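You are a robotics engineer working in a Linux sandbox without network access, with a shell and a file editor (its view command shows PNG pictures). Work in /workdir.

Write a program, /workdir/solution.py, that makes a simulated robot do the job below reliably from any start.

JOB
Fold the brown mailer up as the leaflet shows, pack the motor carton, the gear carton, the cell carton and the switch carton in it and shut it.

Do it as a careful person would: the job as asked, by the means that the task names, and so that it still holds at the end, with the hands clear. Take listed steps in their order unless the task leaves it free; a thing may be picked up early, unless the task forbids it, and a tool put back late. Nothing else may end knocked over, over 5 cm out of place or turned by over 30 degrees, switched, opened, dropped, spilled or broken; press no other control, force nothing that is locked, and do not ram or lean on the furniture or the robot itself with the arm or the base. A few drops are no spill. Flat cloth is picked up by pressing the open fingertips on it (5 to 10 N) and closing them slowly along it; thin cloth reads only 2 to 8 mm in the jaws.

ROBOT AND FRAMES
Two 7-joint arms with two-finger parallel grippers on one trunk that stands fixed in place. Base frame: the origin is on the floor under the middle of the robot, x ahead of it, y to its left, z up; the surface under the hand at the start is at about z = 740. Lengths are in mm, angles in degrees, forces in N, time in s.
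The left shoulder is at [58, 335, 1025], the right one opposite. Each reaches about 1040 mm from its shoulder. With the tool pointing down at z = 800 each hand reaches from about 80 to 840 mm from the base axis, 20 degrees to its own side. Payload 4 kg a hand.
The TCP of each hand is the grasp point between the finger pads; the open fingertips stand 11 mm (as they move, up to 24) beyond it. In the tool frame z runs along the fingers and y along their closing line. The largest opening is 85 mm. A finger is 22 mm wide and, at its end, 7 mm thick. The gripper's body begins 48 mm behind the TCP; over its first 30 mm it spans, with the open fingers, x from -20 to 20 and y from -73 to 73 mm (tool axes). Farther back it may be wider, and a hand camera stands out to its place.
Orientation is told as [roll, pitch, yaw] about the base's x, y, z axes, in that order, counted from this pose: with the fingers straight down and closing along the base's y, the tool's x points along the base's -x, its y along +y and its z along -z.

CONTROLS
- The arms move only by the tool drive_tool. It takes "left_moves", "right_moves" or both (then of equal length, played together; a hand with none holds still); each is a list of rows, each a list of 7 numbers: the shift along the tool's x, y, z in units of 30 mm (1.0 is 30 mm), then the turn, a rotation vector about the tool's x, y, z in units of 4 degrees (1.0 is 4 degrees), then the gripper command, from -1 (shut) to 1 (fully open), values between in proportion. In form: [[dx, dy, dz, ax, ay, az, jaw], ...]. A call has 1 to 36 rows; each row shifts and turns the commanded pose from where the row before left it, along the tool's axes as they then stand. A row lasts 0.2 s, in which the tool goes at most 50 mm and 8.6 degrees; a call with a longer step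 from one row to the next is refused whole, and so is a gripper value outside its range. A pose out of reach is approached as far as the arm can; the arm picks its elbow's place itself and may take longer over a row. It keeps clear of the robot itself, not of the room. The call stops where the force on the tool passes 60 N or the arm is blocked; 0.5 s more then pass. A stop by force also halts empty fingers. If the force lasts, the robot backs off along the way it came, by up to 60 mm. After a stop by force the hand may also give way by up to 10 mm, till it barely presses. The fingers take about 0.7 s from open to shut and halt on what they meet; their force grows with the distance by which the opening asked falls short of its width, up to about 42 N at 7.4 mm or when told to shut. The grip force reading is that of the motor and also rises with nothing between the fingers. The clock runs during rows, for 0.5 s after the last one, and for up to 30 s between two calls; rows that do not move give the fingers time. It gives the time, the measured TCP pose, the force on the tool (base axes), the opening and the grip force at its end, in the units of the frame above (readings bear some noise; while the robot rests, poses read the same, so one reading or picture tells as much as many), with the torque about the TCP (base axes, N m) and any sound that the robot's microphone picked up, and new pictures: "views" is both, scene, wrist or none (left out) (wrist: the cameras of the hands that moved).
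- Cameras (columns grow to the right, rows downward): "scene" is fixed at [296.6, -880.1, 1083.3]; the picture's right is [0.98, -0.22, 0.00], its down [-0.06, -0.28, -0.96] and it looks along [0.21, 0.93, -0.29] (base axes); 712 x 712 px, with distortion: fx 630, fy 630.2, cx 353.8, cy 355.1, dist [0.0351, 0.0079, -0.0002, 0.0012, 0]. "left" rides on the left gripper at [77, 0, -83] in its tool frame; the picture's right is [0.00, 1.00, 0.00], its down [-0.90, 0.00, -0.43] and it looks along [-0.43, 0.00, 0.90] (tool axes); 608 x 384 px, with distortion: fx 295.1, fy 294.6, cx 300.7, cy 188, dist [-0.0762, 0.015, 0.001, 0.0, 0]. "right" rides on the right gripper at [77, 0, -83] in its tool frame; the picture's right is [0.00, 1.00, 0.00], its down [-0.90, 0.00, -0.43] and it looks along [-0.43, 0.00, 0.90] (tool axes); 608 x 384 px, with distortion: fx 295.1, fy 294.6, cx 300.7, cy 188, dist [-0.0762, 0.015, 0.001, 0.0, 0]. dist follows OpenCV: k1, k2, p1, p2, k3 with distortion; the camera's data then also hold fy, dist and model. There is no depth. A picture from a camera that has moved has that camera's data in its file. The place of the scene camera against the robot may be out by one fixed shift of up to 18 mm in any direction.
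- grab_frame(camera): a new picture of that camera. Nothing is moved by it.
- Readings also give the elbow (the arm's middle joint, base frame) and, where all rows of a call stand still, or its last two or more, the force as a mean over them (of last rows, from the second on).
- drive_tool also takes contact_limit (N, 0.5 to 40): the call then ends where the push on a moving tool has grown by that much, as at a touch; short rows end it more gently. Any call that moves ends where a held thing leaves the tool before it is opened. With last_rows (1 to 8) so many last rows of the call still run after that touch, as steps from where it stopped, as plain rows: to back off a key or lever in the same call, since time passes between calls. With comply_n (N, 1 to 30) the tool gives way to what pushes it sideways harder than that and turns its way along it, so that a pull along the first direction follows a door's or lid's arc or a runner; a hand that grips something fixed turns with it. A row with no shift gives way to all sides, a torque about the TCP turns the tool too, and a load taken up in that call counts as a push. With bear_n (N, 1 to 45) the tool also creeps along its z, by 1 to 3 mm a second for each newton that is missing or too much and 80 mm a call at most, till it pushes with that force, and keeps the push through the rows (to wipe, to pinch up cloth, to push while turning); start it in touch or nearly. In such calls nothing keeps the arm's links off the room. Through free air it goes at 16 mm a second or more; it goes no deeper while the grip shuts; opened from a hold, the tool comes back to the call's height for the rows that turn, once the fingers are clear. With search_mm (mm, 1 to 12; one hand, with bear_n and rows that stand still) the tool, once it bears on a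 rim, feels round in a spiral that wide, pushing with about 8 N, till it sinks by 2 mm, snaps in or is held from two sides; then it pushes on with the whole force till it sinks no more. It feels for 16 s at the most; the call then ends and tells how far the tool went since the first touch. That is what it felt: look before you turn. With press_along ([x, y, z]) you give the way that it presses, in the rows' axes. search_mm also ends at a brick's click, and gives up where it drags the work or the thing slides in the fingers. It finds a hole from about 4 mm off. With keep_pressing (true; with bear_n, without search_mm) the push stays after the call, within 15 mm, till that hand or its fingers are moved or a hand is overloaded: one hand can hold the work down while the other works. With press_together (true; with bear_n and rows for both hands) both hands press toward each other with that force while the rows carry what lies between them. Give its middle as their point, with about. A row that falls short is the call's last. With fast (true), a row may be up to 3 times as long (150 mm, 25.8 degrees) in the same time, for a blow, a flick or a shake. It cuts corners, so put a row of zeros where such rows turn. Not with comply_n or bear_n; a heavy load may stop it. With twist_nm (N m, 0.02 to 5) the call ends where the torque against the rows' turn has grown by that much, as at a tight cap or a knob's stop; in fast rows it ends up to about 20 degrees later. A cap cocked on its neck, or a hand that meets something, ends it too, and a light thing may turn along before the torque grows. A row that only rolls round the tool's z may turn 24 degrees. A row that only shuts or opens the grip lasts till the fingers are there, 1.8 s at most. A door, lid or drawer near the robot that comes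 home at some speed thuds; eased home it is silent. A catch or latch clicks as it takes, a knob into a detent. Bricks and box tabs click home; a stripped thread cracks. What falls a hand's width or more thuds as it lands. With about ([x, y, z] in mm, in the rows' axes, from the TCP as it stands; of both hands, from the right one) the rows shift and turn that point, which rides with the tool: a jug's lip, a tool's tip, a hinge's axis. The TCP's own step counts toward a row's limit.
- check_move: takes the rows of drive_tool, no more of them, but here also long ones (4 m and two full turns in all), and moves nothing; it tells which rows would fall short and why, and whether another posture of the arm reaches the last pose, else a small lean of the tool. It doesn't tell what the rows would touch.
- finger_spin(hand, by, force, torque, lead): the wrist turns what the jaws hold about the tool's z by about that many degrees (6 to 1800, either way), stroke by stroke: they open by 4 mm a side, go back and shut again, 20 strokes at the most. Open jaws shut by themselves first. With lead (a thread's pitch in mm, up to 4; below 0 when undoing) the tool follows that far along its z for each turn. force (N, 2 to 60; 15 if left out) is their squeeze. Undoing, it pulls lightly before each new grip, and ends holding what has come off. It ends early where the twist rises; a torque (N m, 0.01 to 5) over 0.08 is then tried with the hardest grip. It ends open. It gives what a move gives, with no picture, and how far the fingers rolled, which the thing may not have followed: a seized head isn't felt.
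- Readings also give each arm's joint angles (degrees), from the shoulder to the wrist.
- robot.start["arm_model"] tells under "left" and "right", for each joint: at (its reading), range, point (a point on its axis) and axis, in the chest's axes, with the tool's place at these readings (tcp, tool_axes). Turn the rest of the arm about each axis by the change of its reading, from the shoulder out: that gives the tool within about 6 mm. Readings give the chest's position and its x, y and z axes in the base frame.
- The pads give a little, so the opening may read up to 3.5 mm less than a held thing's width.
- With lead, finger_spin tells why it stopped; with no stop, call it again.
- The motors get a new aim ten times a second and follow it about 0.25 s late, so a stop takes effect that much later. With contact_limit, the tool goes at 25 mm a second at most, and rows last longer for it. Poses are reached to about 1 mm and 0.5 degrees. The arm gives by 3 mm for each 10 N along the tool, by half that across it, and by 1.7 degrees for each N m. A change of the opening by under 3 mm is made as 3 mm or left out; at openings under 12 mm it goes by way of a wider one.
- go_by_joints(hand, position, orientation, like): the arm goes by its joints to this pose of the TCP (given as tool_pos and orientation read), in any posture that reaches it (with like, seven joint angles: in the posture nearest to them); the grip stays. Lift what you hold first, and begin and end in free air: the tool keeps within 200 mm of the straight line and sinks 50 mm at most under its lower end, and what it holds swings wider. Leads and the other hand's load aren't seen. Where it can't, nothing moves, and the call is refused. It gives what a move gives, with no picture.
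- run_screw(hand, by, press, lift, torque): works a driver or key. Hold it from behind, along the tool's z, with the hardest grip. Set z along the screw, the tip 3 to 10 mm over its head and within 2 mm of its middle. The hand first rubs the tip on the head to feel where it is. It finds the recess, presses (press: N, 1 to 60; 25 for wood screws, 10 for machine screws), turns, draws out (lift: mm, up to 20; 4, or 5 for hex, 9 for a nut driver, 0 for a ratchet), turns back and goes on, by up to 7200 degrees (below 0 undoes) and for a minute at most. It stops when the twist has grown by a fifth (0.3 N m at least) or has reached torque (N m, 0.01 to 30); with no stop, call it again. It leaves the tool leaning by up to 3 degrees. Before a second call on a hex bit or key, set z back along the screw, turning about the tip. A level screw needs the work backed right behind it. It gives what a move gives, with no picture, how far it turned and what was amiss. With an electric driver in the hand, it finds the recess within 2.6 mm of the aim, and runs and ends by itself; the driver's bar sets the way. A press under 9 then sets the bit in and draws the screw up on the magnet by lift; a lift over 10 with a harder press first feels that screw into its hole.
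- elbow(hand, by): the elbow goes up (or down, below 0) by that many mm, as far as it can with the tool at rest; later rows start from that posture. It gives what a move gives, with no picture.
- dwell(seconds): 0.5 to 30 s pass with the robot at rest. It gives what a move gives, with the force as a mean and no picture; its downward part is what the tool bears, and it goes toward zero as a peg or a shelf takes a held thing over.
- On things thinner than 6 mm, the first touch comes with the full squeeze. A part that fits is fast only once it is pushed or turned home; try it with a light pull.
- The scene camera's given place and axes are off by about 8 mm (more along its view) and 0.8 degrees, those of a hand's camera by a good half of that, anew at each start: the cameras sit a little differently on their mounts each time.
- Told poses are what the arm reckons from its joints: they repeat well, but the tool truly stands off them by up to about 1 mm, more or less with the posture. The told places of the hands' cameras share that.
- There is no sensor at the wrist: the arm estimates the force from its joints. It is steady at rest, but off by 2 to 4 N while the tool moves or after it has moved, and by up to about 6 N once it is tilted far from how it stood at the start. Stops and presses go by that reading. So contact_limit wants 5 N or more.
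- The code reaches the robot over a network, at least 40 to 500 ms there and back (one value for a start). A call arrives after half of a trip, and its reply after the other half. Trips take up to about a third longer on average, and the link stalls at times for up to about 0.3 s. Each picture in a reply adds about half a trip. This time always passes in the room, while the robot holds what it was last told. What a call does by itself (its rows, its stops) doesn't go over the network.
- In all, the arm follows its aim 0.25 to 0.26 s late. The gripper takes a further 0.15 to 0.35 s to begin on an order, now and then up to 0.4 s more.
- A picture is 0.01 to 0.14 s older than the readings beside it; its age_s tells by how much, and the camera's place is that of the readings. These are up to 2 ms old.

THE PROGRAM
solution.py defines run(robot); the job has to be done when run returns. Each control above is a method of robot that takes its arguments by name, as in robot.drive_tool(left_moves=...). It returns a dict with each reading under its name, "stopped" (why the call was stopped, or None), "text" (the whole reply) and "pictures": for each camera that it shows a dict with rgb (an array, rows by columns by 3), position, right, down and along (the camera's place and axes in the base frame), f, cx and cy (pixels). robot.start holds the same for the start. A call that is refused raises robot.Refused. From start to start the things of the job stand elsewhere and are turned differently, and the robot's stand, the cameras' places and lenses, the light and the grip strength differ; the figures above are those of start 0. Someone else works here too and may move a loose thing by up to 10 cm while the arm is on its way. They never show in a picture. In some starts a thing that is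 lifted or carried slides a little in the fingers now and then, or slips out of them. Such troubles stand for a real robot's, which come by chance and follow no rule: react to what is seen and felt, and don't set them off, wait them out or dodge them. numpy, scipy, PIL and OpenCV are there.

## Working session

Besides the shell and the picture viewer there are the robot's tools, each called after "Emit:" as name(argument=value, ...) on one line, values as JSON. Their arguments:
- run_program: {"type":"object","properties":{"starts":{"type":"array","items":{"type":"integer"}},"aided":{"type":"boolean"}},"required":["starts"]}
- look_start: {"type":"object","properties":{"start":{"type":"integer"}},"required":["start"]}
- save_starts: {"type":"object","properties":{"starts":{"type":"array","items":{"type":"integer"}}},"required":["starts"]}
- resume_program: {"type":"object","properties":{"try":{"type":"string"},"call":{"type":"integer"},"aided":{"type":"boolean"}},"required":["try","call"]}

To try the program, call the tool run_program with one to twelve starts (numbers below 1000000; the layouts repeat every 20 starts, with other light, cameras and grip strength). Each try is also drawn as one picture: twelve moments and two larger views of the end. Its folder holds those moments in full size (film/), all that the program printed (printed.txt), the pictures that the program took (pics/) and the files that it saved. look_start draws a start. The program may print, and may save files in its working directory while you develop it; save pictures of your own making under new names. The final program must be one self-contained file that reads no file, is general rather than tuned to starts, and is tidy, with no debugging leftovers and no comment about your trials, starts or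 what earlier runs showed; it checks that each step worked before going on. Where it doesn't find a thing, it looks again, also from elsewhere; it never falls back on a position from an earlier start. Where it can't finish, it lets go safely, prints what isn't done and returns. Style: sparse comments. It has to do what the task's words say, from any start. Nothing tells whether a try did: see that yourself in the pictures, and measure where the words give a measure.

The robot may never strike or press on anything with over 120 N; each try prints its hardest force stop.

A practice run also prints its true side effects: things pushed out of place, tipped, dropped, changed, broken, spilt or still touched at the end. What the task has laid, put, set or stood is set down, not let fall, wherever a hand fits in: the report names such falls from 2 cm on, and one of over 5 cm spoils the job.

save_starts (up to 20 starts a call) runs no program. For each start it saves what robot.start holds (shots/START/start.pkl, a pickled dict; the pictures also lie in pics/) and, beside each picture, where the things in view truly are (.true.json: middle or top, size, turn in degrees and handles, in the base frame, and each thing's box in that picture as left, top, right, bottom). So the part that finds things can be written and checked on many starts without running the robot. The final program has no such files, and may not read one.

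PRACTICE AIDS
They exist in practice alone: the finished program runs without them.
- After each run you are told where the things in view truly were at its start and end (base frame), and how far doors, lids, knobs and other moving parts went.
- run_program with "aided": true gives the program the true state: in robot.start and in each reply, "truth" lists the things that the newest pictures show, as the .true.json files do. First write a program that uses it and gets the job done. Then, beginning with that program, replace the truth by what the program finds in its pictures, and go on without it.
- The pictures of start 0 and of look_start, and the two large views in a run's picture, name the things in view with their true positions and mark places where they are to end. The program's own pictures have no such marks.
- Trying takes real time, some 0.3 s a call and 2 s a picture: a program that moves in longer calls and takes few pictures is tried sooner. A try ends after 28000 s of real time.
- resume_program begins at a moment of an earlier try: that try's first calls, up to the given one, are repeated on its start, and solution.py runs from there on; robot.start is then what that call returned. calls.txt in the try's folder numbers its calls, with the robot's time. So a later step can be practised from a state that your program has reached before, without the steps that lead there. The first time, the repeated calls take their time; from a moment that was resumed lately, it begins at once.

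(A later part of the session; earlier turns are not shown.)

Emit:
resume_program(try="052_start86", call=106, aided=true)

```text
start 86: the program crashed; ended at 302 s after 3 calls; force stops 0; side effects: kit mailer left front ear is still touched; kit mailer left back ear is still touched; picture: runs/053_start86/film.png
truly, at the start (base frame, mm): brown mailer middle [524.0, 138.0, 741.0], turned -69.0 degrees; motor carton middle [551.0, 405.0, 755.0], turned -47.0 degrees; brown mailer inside top [528.0, 139.0, 743.0], turned -69.0 degrees; gear carton middle [529.0, -212.0, 754.0], turned -19.0 degrees; cell carton middle [501.0, -295.0, 753.0], turned -23.0 degrees; switch carton middle [611.0, 470.0, 753.0], turned -43.0 degrees; brown mailer left inner wall middle [460.0, 308.0, 741.0], turned to 0.0 degrees (shut 90.0, open 0.0); brown mailer right front ear middle [483.0, 6.0, 741.0], turned to -0.0 degrees (shut 90.0, open 0.0); brown mailer left wall top middle [471.0, 278.0, 741.0], turned to 0.0 degrees (shut 90.0, open 0.0); brown mailer left outer wall middle [483.0, 248.0, 741.0], turned to -0.0 degrees (shut 90.0, open 0.0); brown mailer left back ear middle [564.0, 270.0, 741.0], turned to 0.0 degrees (shut 90.0, open 0.0); brown mailer right inner wall middle [587.0, -32.0, 741.0], turned to 0.0 degrees (shut 90.0, open 0.0); white kit tray middle [515.0, -253.0, 745.0], turned -19.0 degrees; brown mailer right wall top middle [576.0, -2.0, 741.0], turned to 0.0 degrees (shut 90.0, open 0.0); brown mailer left front ear middle [406.0, 211.0, 741.0], turned to -0.0 degrees (shut 90.0, open 0.0); white kit tray middle [581.0, 437.0, 745.0], turned -43.0 degrees
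truly, at the end (base frame, mm): brown mailer middle [486.0, 26.0, 742.0], turned -78.0 degrees; motor carton middle [551.0, 405.0, 755.0], turned -47.0 degrees; brown mailer inside top [490.0, 26.0, 743.0], turned -78.0 degrees; gear carton middle [529.0, -212.0, 754.0], turned -19.0 degrees; cell carton middle [501.0, -295.0, 753.0], turned -23.0 degrees; switch carton middle [611.0, 470.0, 753.0], turned -43.0 degrees; brown mailer left front ear middle [432.0, 101.0, 773.0], turned to 89.9 degrees (shut 90.0, open 0.0); brown mailer left outer wall middle [462.0, 134.0, 760.0], turned to 38.7 degrees (shut 90.0, open 0.0); brown mailer left back ear middle [500.0, 115.0, 770.0], turned to 90.0 degrees (shut 90.0, open 0.0); brown mailer left wall top middle [457.0, 159.0, 780.0], turned to 1.1 degrees (shut 90.0, open 0.0); brown mailer left inner wall middle [452.0, 182.0, 801.0], turned to 1.1 degrees (shut 90.0, open 0.0); brown mailer left lid wing middle [527.0, 135.0, 855.0], turned to 0.5 degrees (shut 90.0, open 0.0); brown mailer front wall middle [426.0, 13.0, 770.0], turned to 80.0 degrees (shut 90.0, open 0.0); brown mailer back wall middle [542.0, 38.0, 771.0], turned to 87.6 degrees (shut 90.0, open 0.0); brown mailer right inner wall middle [520.0, -131.0, 801.0], turned to 1.2 degrees (shut 90.0, open 0.0); brown mailer right lid wing middle [569.0, -57.0, 855.0], turned to -1.4 degrees (shut 90.0, open 0.0)
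truly, parts that move: brown mailer left inner wall turns from 90 (shut) to 0 (open) degrees: 0 at the start, 0 to 7.5 on the way, 1.1 at the end; brown mailer right front ear turns from 90 (shut) to 0 (open) degrees: -0 at the start, -0 to 145.2 on the way, 76.2 at the end; brown mailer left wall top turns from 90 (shut) to 0 (open) degrees: 0 at the start, 0 to 9.7 on the way, 1.1 at the end; brown mailer left outer wall turns from 90 (shut) to 0 (open) degrees: -0 at the start, -0 to 93.6 on the way, 38.7 at the end; brown mailer left back ear turns from 90 (shut) to 0 (open) degrees: 0 at the start, 0 to 134.5 on the way, 90 at the end; brown mailer right inner wall turns from 90 (shut) to 0 (open) degrees: 0 at the start, 0 to 6.7 on the way, 1.2 at the end; brown mailer right wall top turns from 90 (shut) to 0 (open) degrees: 0 at the start, 0 to 8.8 on the way, 1.1 at the end; brown mailer left front ear turns from 90 (shut) to 0 (open) degrees: -0 at the start, -0 to 145.5 on the way, 89.9 at the end
  p01 clamped fw=80.0 bw=87.6 lbe=90 lfe=90 low=39 [486.0, 26.0, 742.0] -78.0  r w65.6 F[ 1 -1  1] l w2.8 F[ 0 -1  0]
end t 301.0 calls 93 clicks 0
Traceback (most recent call last):
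  File "solution.py", line 1236, in run
    _print('end t', DEV['b'].last['clock'], 'calls', DEV['calls'], 'clicks', DEV['b'].clicks); pickle.dump(DEV['log'], open('log.pkl', 'wb'))
                                                                                                           ~~~^^^^^^^
KeyError: 'log'
```

```bash
cd /workdir; ls; wc -l core.py vis.py st.py dev.py; cat mk.sh res.sh
```

```text
__pycache__
chk.py
core.py
dev.py
lg.py
lib.py
lib2.py
mk.sh
mock.py
mont.py
old
pics
pr.sh
res.sh
rp.py
runs
shots
solution.py
st.py
start0
t.py
vis.py
w
  230 core.py
  250 vis.py
  647 st.py
  109 dev.py
 1236 total
#!/bin/bash
# mk.sh [python statements appended to the dev build]   |   mk.sh final
cd /workdir
if [ "$1" = final ]; then cat core.py vis.py st.py > solution.py; else cat core.py vis.py st.py dev.py > solution.py; for s in "$@"; do echo "$s" >> solution.py; done; fi
python3 -m py_compile solution.py
#!/bin/bash
# res.sh "RUNDIR:K RUNDIR:K ..." [statements] : build that resumes at step K of those runs; prints the call numbers
cd /workdir; L=$1; shift
S=$(python3 -c "
import pickle,sys
out=[]
for a in '$L'.split():
    d,k=a.split(':'); s=pickle.load(open('runs/%s/state%02d.pkl'%(d,int(k)),'rb'))
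    if 'clock' not in s:
        r=[x for x in pickle.load(open('runs/%s/log.pkl'%d,'rb')) if x[0]==s['call']][0]; s['clock']=r[2]; s['hand']=r[4][1][0]
    s['hand']=[float(x) for x in s['hand']]; out.append(s); print(d,'call',s['call'],file=sys.stderr)
print('RESUMES =',out); print('for _s in RESUMES: _s[\"hand\"] = A(*_s[\"hand\"])')")
./mk.sh "$S" "$@"
```

```bash
cd /workdir; cat core.py vis.py
```

```text
"""Folds the mailer blank into a box, packs the four cartons in it and shuts it.

A pose is (place, axes, opening). A hand h is 1 for the right and -1 for the left. The mailer's frame lies on
the table under the middle of its floor, with x to its right and y toward its lid.
"""
import re
from collections import defaultdict
from contextlib import suppress
from functools import partial

import cv2
import numpy as np
from scipy.optimize import least_squares
from scipy.spatial.transform import Rotation as Rot

HAND = {1: 'right', -1: 'left'}
DOWN = np.diag([-1.0, 1.0, -1.0])
WAIT = [(None, None, None)]
TABLE = 740


class Failed(Exception):
    pass


def A(*v):
    return np.array(v, float)


def cs(a):
    return np.cos(np.radians(a)), np.sin(np.radians(a))


def rx(a):
    c, s = cs(a)
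    return A((1, 0, 0), (0, c, -s), (0, s, c))


def ry(a):
    c, s = cs(a)
    return A((c, 0, s), (0, 1, 0), (-s, 0, c))


def rz(a):
    c, s = cs(a)
    return A((c, -s, 0), (s, c, 0), (0, 0, 1))


def axes(z, x):
    z = A(*z) / np.linalg.norm(z)
    x = A(*x) - z * (A(*x) @ z)
    x /= np.linalg.norm(x)
    return np.c_[x, np.cross(z, x), z]


def tip_length(w):
    return np.sqrt(57.5 ** 2 - (w / 2 - 5.7) ** 2) - 33


def tip(p, R, w=0, side=None):
    """Pose that puts the middle of the fingertips, or the pad's end on the given side, at p."""
    q = A(*p) - tip_length(w) * R[:, 2]
    if side is not None:
        q -= R[:, 1] * np.sign(R[:, 1] @ A(*side)) * w / 2
    return q, R, w


def shifted(pose, *d, w=None):
    return pose[0] + A(*d), pose[1], pose[2] if w is None else w


def backed(pose, d, w=None):
    return shifted(pose, *(-d * pose[1][:, 2]), w=w)


def turned(pose, R, about):
    return A(*about) + R @ (pose[0] - A(*about)), R @ pose[1], pose[2]


class Frame:
    """A frame on the table. Called with poses in it, it gives them in the base frame."""

    def __init__(self, x, y, yaw, z=TABLE):
        self.o, self.yaw, self.M = A(x, y, z), yaw, rz(yaw)

    def __call__(self, *way):
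        return [(self.o + self.M @ p, self.M @ R, w) for p, R, w in way]

    def place(self, p):
        return self.o + np.asarray(p) @ self.M.T

    def local(self, p):
        return (np.asarray(p) - self.o) @ self.M

    def near(self, other, mm, degrees):
        return np.linalg.norm(self.o - other.o) < mm and abs(self.yaw - other.yaw) < degrees

    def toward(self, other, n, pivot=(0, 110, 0)):
        """Frames from this one to the other, in which the pivot goes straight."""
        for t in np.linspace(0, 1, n):
            yaw = self.yaw + t * (other.yaw - self.yaw)
            x, y, z = (1 - t) * self.place(pivot) + t * other.place(pivot) - rz(yaw) @ pivot
            yield Frame(x, y, yaw, z)


class Bot:
    def __init__(self, robot):
        self.robot, self.last, self.clicks, self.views = robot, robot.start, 0, []
        self.home = Frame(484, 0, -90)
        self.camera_error, self.casts = {h: np.zeros(6) for h in HAND}, {h: [] for h in HAND}
        self.pose = {h: (*self.measured(h), min(self.width(h), 85)) for h in HAND}

    def call(self, control, **arguments):
        try:
            self.last = {**self.last, **getattr(self.robot, control)(**arguments)}
        except self.robot.Refused as why:
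            self.sync(HAND)
            raise Failed(why)
        self.clicks += ''.join(re.findall('heard.*', self.last['text'])).count('click')
        return self.last

    def measured(self, h):
        turn = Rot.from_euler('xyz', self.last[HAND[h] + '_orientation'], degrees=True)
        return A(*self.last[HAND[h] + '_tool_pos']), turn.as_matrix() @ DOWN

    def width(self, h):
        return float(self.last[HAND[h] + '_grip_width'])

    def check_grip(self, h, what, least, most):
        if not least <= self.width(h) <= most:
            raise Failed(f'{what} is not in the {HAND[h]} hand')

    def sync(self, hands):
        for h in hands:
            self.pose[h] = *self.measured(h), self.pose[h][2]

    def steps(self, ways, v, turn):
        now, out = {h: self.pose[h] for h in ways}, []
        for k in range(max(map(len, ways.values()))):
            to = {h: tuple(b if a is None else a for a, b in zip(way[min(k, len(way) - 1)], now[h]))
                  for h, way in ways.items()}
            rv = {h: Rot.from_matrix(now[h][1].T @ to[h][1]).as_rotvec() for h in ways}
            n = int(np.ceil(max(max(np.linalg.norm(to[h][0] - now[h][0]) / v,
                                    np.degrees(np.linalg.norm(rv[h])) / turn, 1e-3) for h in ways)))
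            for t in np.arange(1, n + 1) / n:
                out.append({h: (now[h][0] + t * (to[h][0] - now[h][0]),
                                now[h][1] @ Rot.from_rotvec(t * rv[h]).as_matrix(),
                                now[h][2] + t * (to[h][2] - now[h][2])) for h in ways})
            now = to
        return out

    def send(self, steps, **options):
        rows = defaultdict(list)
        for step in steps:
            for h, (p, R, w) in step.items():
                q, Q, _ = self.pose[h]
                turn = Rot.from_matrix(Q.T @ R).as_rotvec(degrees=True)
                row = np.r_[Q.T @ (p - q) / 30, turn / 4, np.clip(w / 42.5 - 1, -1, 1)]
                rows[HAND[h] + '_moves'].append(row.tolist())
                self.pose[h] = p, R, w
        return self.call('drive_tool', **rows, **options)['stopped']

    def go(self, h, way=None, v=45, turn=8.5, **options):
        """Follows one hand's way, or a dict of ways, by v mm and turn degrees a row. False if a touch ended it."""
        ways = h if way is None else {h: way}
        todo, stops = self.steps(ways, v, turn), 0
        while todo:
            why = self.send(todo[:36], **options)
            if not why:
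                todo = todo[36:]
                if any(np.linalg.norm(self.measured(h)[0] - self.pose[h][0]) > 40 for h in ways):
                    self.sync(ways)
                    raise Failed('a hand fell short of its way')
                continue
            self.sync(HAND)
            row, stops = re.search(r'row (\d+)', why), stops + 1
            if stops > 4 or not row or not re.search('left the tool|blocked', why):
                if 'contact_limit' in options:
                    return False
                raise Failed(why)
            todo = todo[min(int(row.group(1)), len(todo)) - 1:]
            todo = self.steps({h: [step[h] for step in todo] for h in ways}, v * 1.05, 8.55)
        if 'bear_n' in options:
            self.sync(ways)
        return True

    def by(self, h, *d, w=None):
        return [shifted(self.pose[h], *d, w=w)]

    def posture(self, h, p, R, inward):
        """Joint angles for a pose, with the upper arm turned in by so much and the wrist unflipped."""
        model, chest = self.robot.start['arm_model'][HAND[h]], A(*self.robot.start['chest position'])

        def tool(q):
            Q, t = np.eye(3), chest
            for point, axis, angle in zip(model['point'], model['axis'], np.radians(q - model['at'])):
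                J = Rot.from_rotvec(A(*axis) * angle).as_matrix()
                t, Q = t + Q @ (point - J @ point), Q @ J
            return Q @ model['tcp'] + t, Q @ np.transpose(model['tool_axes'])

        def miss(rest, p, R):
            t, Q = tool(np.r_[inward, rest])
            return np.r_[t - p, 200 * Rot.from_matrix(R.T @ Q).as_rotvec()]

        q = A(inward, 35, -15, 90, 10, 60, 70)
        p0, R0 = tool(q)
        turn = Rot.from_matrix(R0.T @ R).as_rotvec()
        for t in (0.25, 0.5, 0.75, 1):
            aim = p0 + t * (p - p0), R0 @ Rot.from_rotvec(t * turn).as_matrix()
            q[1:] = least_squares(miss, q[1:], args=aim, max_nfev=8).x
        return (q + 180) % 360 - 180

    def swing(self, h, F, pose, inward=0):
        """Goes to a pose in free air by the joints, so that the elbow stays up and off the room's walls."""
        (p, R, _), = F(pose)
        angles = Rot.from_matrix(R @ DOWN.T).as_euler('xyz', degrees=True)
        self.call('go_by_joints', hand=HAND[h], position=p.tolist(), orientation=angles.tolist(),
                  like=self.posture(h, p, R, inward).tolist())
        self.sync(HAND if self.last['stopped'] else [h])
        if np.linalg.norm(self.pose[h][0] - p) > 15:
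            raise Failed(self.last['stopped'] or 'a hand fell short of its place')

    def wait(self, seconds):
        self.call('dwell', seconds=seconds)

    def view(self, h):
        picture = self.call('grab_frame', camera=HAND[h])['pictures'][HAND[h]]
        view = View(picture, self.camera_error[h], self.casts[h], [(*self.measured(g), self.width(g)) for g in HAND])
        self.views = self.views[-2:] + [view]
        return view


# Sight. A shape is a list of convex solids, each given by its corners.

CARTONS = dict(motor=(58, 36, 22), gear=(48, 36, 20), cell=(56, 32, 18), switch=(52, 34, 18))
COLOURS = dict(motor=(50, 1.0), gear=(128, 0.3), cell=(217, 0.44), switch=(5, 0.62))  # hue, strength
EAR = (85, 58.5), (139, 58.5), (139, 98), (112, 112), (85, 113)
WING = (77.2, 117), (100, 131), (115, 148), (127, 168), (127, 203), (77.2, 220)
FINGER = (6, 13, 16), (8, -6, 20), (16, -32, 28), (25, -55, 32)  # balls that cover it: y, z, radius


def panel(outline, *folds):
    X = np.array([(u, v, z) for u, v in outline for z in (0, 2.8)], float)
    for R, u, v in folds:
        X = (X - (u, v, 1.4)) @ R.T + (u, v, 1.4)
    return X


def mirrored(*half):
    return [*half, *[(-u, v) for u, v in half]]


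def panels(a):
    """The mailer's shape for these angles of its creases. Wall 1 is the back one, wall -1 the front one."""
    wall = {e: (rx(e * a['wall', e]), 0, e * 56.5) for e in (1, -1)}
    lid = (rx(a['lid']), 0, 114.7), wall[1]
    shape = [panel(mirrored((88.2, -56.5), (88.2, 56.5))),
             panel(mirrored((77.2, 114.7), (77.2, 224.4)), *lid),
             panel(mirrored((73, 224.4), (73, 258), (68, 270), (56, 275.5)), (rx(a['tuck']), 0, 224.4), *lid)]
    shape += [panel(mirrored((85, e * 56.5), (85, e * 114.1 + 0.6)), wall[e]) for e in wall]
    for h in HAND:
        shape.append(panel([(h * u, v) for u, v in WING], (ry(-h * a['wing', h]), h * 77.2, 0), *lid))
        shape += [panel([(h * u, e * v) for u, v in EAR], (ry(-h * a['ear', e, h]), h * 85, 0), wall[e]) for e in wall]
        folds = []
        for crease, *ends in (('outer', (88.2, 58), (146.2, 58)), ('top', (146.2, 55.5), (153.1, 55.5)),
                              ('inner', (153.1, 55.5), (210, 52))):
            folds.insert(0, (ry(-h * a[crease, h]), h * ends[0][0], 0))
            shape.append(panel([(h * u, e * v) for u, v in ends for e in wall], *folds))
    return shape


def block(length, width, height):
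    return np.array([(u * length, v * width, z) for u in (-0.5, 0.5) for v in (-0.5, 0.5) for z in (0, height)])


class View:
    """A hand camera's picture. Its error holds what the camera's told place (mm) and axes (degrees) are out by,
    and casts gathers the colour casts of that camera's pictures."""

    def __init__(self, picture, error, casts, hands):
        self.picture, self.error, self.rgb = picture, error, picture['rgb']
        self.place = A(*picture['position'])
        self.axes = np.c_[picture['right'], picture['down'], picture['along']]
        self.free = np.ones(self.rgb.shape[:2], np.uint8)
        for p, R, w in hands:
            balls = [(0, s * (w / 2 + y), z, r) for s in (1, -1) for y, z, r in FINGER]
            for *q, r in balls + [(80, 0, -92, 38)] + [(0, 0, z, 55) for z in range(-90, -340, -40)]:
                if self.scale(p + R @ q) * picture['f'] > r + 5:
                    middle = np.clip(self.project(p + R @ q), -5000, 5000).astype(int)
                    cv2.circle(self.free, middle.tolist(), int(r / self.scale(p + R @ q)), 0, -1)
        logs = np.log(cv2.GaussianBlur(self.rgb.astype(np.float32), (0, 0), 0.7) + 10)
        tint = logs - logs.mean(2, keepdims=True)
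        plain = tint[self.free > 0]
        casts.append(np.median(plain[np.ptp(plain, axis=1) <= np.percentile(np.ptp(plain, axis=1), 60)], axis=0))
        self.tint = tint - np.median(casts, axis=0)
        self.brown = np.clip((self.tint[..., 0] - self.tint[..., 2]) / 0.6, 0, 1)

    def scale(self, X):
        """Millimetres to a pixel at these points."""
        return (X - self.place) @ self.axes[:, 2] / self.picture['f']

    def project(self, X):
        d = ((X - self.place) @ self.axes - self.error[:3]) @ Rot.from_rotvec(self.error[3:], degrees=True).as_matrix()
        x, y = (d[..., k] / np.maximum(d[..., 2], 5) for k in (0, 1))
        P, r = self.picture, np.minimum(x * x + y * y, 3)
        k1, k2, p1, p2, k3 = P['dist']
        s = 1 + r * (k1 + r * (k2 + r * k3))
        return np.stack([P['f'] * (x * s + 2 * p1 * x * y + p2 * (r + 2 * x * x)) + P['cx'],
                         P['fy'] * (y * s + 2 * p2 * x * y + p1 * (r + 2 * y * y)) + P['cy']], -1)

    def on_plane(self, pixel, z):
        start = self.place + self.axes[:, 2] * 100
        return np.r_[least_squares(lambda xy: self.project(np.r_[xy, z]) - pixel, self.shadow(start, z)).x, z]

    def shadow(self, X, z=TABLE):
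        """Where the lines of sight through points meet a level plane."""
        d = X - self.place
        return self.place[:2] + d[..., :2] * (z - self.place[2]) / np.minimum(d[..., 2:], -10)

    def sample(self, image, q):
        q = np.clip(q, -1000, 3000).astype(np.float32)
        return cv2.remap(image, q[..., 0], q[..., 1], cv2.INTER_LINEAR)

    def cover(self, F, shape):
        """The picture's pixels that the shape would fill."""
        mask = np.zeros_like(self.free)
        for X in shape:
            corners = np.clip(self.project(F.place(X)), -3000, 3000) * 8
            cv2.fillConvexPoly(mask, cv2.convexHull(corners.astype(np.int32)), 1, shift=3)
        return mask

    def edges(self, F, shape, reach):
        """Points on the shape's outline (as weights of its corners), the card's edges next to them, their normals,
        and how many points were in sight."""
        corners, first, rows = F.place(np.vstack(shape)), 0, []
        for X in shape:
            hull = first + cv2.convexHull(self.shadow(F.place(X)).astype(np.float32), returnPoints=False)[:, 0]
            first += len(X)
            for i, j in zip(hull, np.roll(hull, -1)):
                n = int(np.linalg.norm(corners[i] - corners[j]) / 5)
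                rows += [(i, j, (k + 0.5) / n) for k in range(n)]
        i, j, t = (np.array(column) for column in zip(*rows))
        weights = np.eye(first)[i] * (1 - t[:, None]) + np.eye(first)[j] * t[:, None]
        q = self.project(weights @ corners)
        normal = (self.project(weights @ corners + 0.02 * (corners[j] - corners[i])) - q)[:, ::-1] * (-1, 1)
        normal /= np.linalg.norm(normal, axis=1, keepdims=True) + 1e-9
        seen = self.sample(self.free * (1 - self.cover(F, shape)) * 255, (q + 3 * normal)[None])[0] > 250
        seen &= self.sample(self.free, (q - 4 * normal)[None])[0] > 0
        t = np.arange(-reach - 2.5, reach + 2.6, 0.25)
        profile = self.sample(self.brown, q[:, None] + t[:, None] * normal[:, None])
        fall = cv2.filter2D(profile, -1, np.r_[np.ones(10), 0, -np.ones(10)][None] / 10)[:, 10:-10]
        best = fall.argmax(1)
        found = seen & (fall.max(1) > 0.35) & (best > 0) & (best < fall.shape[1] - 1)
        return weights[found], (q + t[best + 10, None] * normal)[found], normal[found], seen.sum()


class Mailer:
    """What is known of the mailer: its frame, the angles of its creases, and which of them are loose."""

    def __init__(self, F):
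        self.F, self.angles, self.loose = F, defaultdict(float), []

    def expect(self, angles, loose=True):
        self.angles.update(angles)
        self.loose = [key for key in self.loose if key not in angles] + list(angles) * loose

    def search(self, views, reach, turn, cell=5):
        """Takes the frame within reach in which the shape best covers the brown of the pictures."""
        F, shape, half, span = self.F, panels(self.angles), 75, int(reach / cell)
        grid = np.arange(-half - span, half + span + 1) * cell
        X = np.stack(np.broadcast_arrays(F.o[0] + grid, F.o[1] + grid[:, None], TABLE), -1)
        maps, best = [view.sample((view.brown - 0.6) * view.free, view.project(X)) for view in views], -np.inf
        for yaw in F.yaw + np.arange(-turn, turn + 1, 4):
            score = 0
            for view, brown in zip(views, maps):
                mask = np.zeros((2 * half + 1,) * 2, np.float32)
                for Y in shape:
                    corners = (view.shadow(Frame(*F.o[:2], yaw).place(Y)) - F.o[:2]) / cell + half
                    cv2.fillConvexPoly(mask, cv2.convexHull((corners * 8).astype(np.int32)), 1, shift=3)
                score = score + cv2.matchTemplate(brown, 2 * mask - cv2.dilate(mask, np.ones((11, 11))), cv2.TM_CCORR)
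            _, top, _, at = cv2.minMaxLoc(score)
            if top > best:
                best, self.F = top, Frame(*F.o[:2] + (A(*at) - span) * cell, yaw)

    def bend(self, views):
        """Turns one loose crease after the other to where the shape best covers the brown."""
        gains = [(view.brown - 0.5) * view.free for view in views]

        def score(key, by):
            angles = self.angles.copy()
            angles[key] += by
            shape = panels(angles)
            return sum(gain[view.cover(self.F, shape) > 0].sum() for view, gain in zip(views, gains)) - 3 * abs(by)

        for turns in ((0, -80, -60, -45, -30, -20, -10, 10, 20, 35), (0, -10, -5, 5, 10)):
            for key in self.loose:
                self.angles[key] += max((by for by in turns if -20 < self.angles[key] + by < 125 or not by),
                                        key=lambda by: score(key, by))

    def fit(self, views, calibrate=False):
        """Draws the shape's outline onto the card's edges; gives the share of it that agrees."""
        errors, n = list({id(view.error): view.error for view in views}.values()) * calibrate, 4 + len(self.loose)
        spread = np.r_[30, 30, 10, 1, [6] * len(self.loose), [4, 4, 4, 0.5, 0.5, 0.5] * len(errors)]
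        prior = np.r_[self.F.o[:2], self.F.yaw, 0, [self.angles[key] for key in self.loose], np.zeros(6 * len(errors))]
        x = np.concatenate([prior[:n], *errors])

        def gaps(x):
            self.F = Frame(*x[:3])
            self.angles.update(zip(self.loose, x[4:n]))
            for k, error in enumerate(errors):
                error[:] = x[n + 6 * k:][:6]
            corners = self.F.place(np.vstack(panels(self.angles)))
            return np.concatenate([((view.project(weights @ corners) - q) * normal).sum(1) + x[3]
                                   for view, (weights, q, normal, _) in zip(views, found)])

        for reach in (12, 8, 4, 3):
            found = [view.edges(self.F, panels(self.angles), reach) for view in views]
            x = least_squares(lambda x: np.r_[np.arcsinh(gaps(x) * 3 / reach) * reach / 3, (x - prior) / spread],
                              x, x_scale=spread, max_nfev=8).x
            off = np.abs(gaps(x))
        corners = self.F.place(np.vstack(panels(self.angles)))
        scale = np.concatenate([view.scale(row[0] @ corners) for view, row in zip(views, found)])
        return ((off < 1.5) | (off * scale < 2.2)).sum() / max(sum(row[-1] for row in found), 40)

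    def see(self, views):
        """Finds the mailer near where it was, or else farther off. False if the pictures don't bear it out."""
        F, angles = self.F, self.angles.copy()
        for reach in (0, 140):
            if reach:
                self.search(views, reach, 40)
            self.bend(views)
            if self.fit(views) > 0.6:
                return True
            self.F, self.angles = F, angles.copy()
        return False


def blobs(view, name):
    """Convex outlines of the patches that have a carton's colour."""
    hue, strength = COLOURS[name]
    r, g, b = np.moveaxis(view.tint, -1, 0)
    colour = (r - (g + b) / 2 + 0.866j * (g - b)) * np.exp(-1j * np.radians(hue))
    in_hue = np.abs(np.angle(colour)) < (0.33 if hue < 90 else 0.6)
    for level in (0.25, 0.38, 0.52, 0.65):
        mask = in_hue & (colour.real - 0.8 * np.abs(colour.imag) > level * strength)
        mask = cv2.morphologyEx(mask.astype(np.uint8), cv2.MORPH_CLOSE, np.ones((3, 3)))
        for contour in cv2.findContours(mask, cv2.RETR_EXTERNAL, cv2.CHAIN_APPROX_SIMPLE)[0]:
            hull = cv2.convexHull(contour)[:, 0]
            if cv2.contourArea(hull) > 150:
                yield hull


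class Carton(Frame):
    """A carton's frame (x along its length), its size as it lies, and how badly the picture fits that, in mm."""

    def __init__(self, x, y, yaw, foot, size, misfit):
        super().__init__(x, y, yaw, foot)
        self.size, self.misfit = size, misfit


def find_carton(view, name, foot=TABLE + 4):
    """The carton, flat or on its side, or None."""
    def fit(hull, size):
        def gaps(x):
            corners = view.project(Frame(*x[:3], foot).place(block(*size)))
            return ((corners @ ways).max(0) - (hull @ ways).max(0) + x[3]) * scale

        middle = view.on_plane(hull.mean(0), foot + 10)
        scale = view.scale(middle)
        if not 600 < cv2.contourArea(hull) * scale ** 2 < 7000:
            return None
        start = min(([*middle[:2], yaw, 0] for yaw in range(0, 180, 15)), key=lambda x: np.var(gaps(x)))
        x = least_squares(gaps, start, loss='soft_l1', max_nfev=15).x
        misfit = np.sqrt(np.mean(gaps(x) ** 2)) + max(abs(x[3]) - 1.5, 0) * scale + (size[2] > size[1]) / 2
        return Carton(*x[:3], foot, size, misfit) if misfit < 3 else None

    (length, width, height), ways = CARTONS[name], np.array(cs(np.arange(0, 360, 15)))
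    sizes = (length, width, height), (length, height, width)
    fits = [fit(hull, size) for hull in blobs(view, name) for size in sizes]
    return min(filter(None, fits), key=lambda C: C.misfit, default=None)
```

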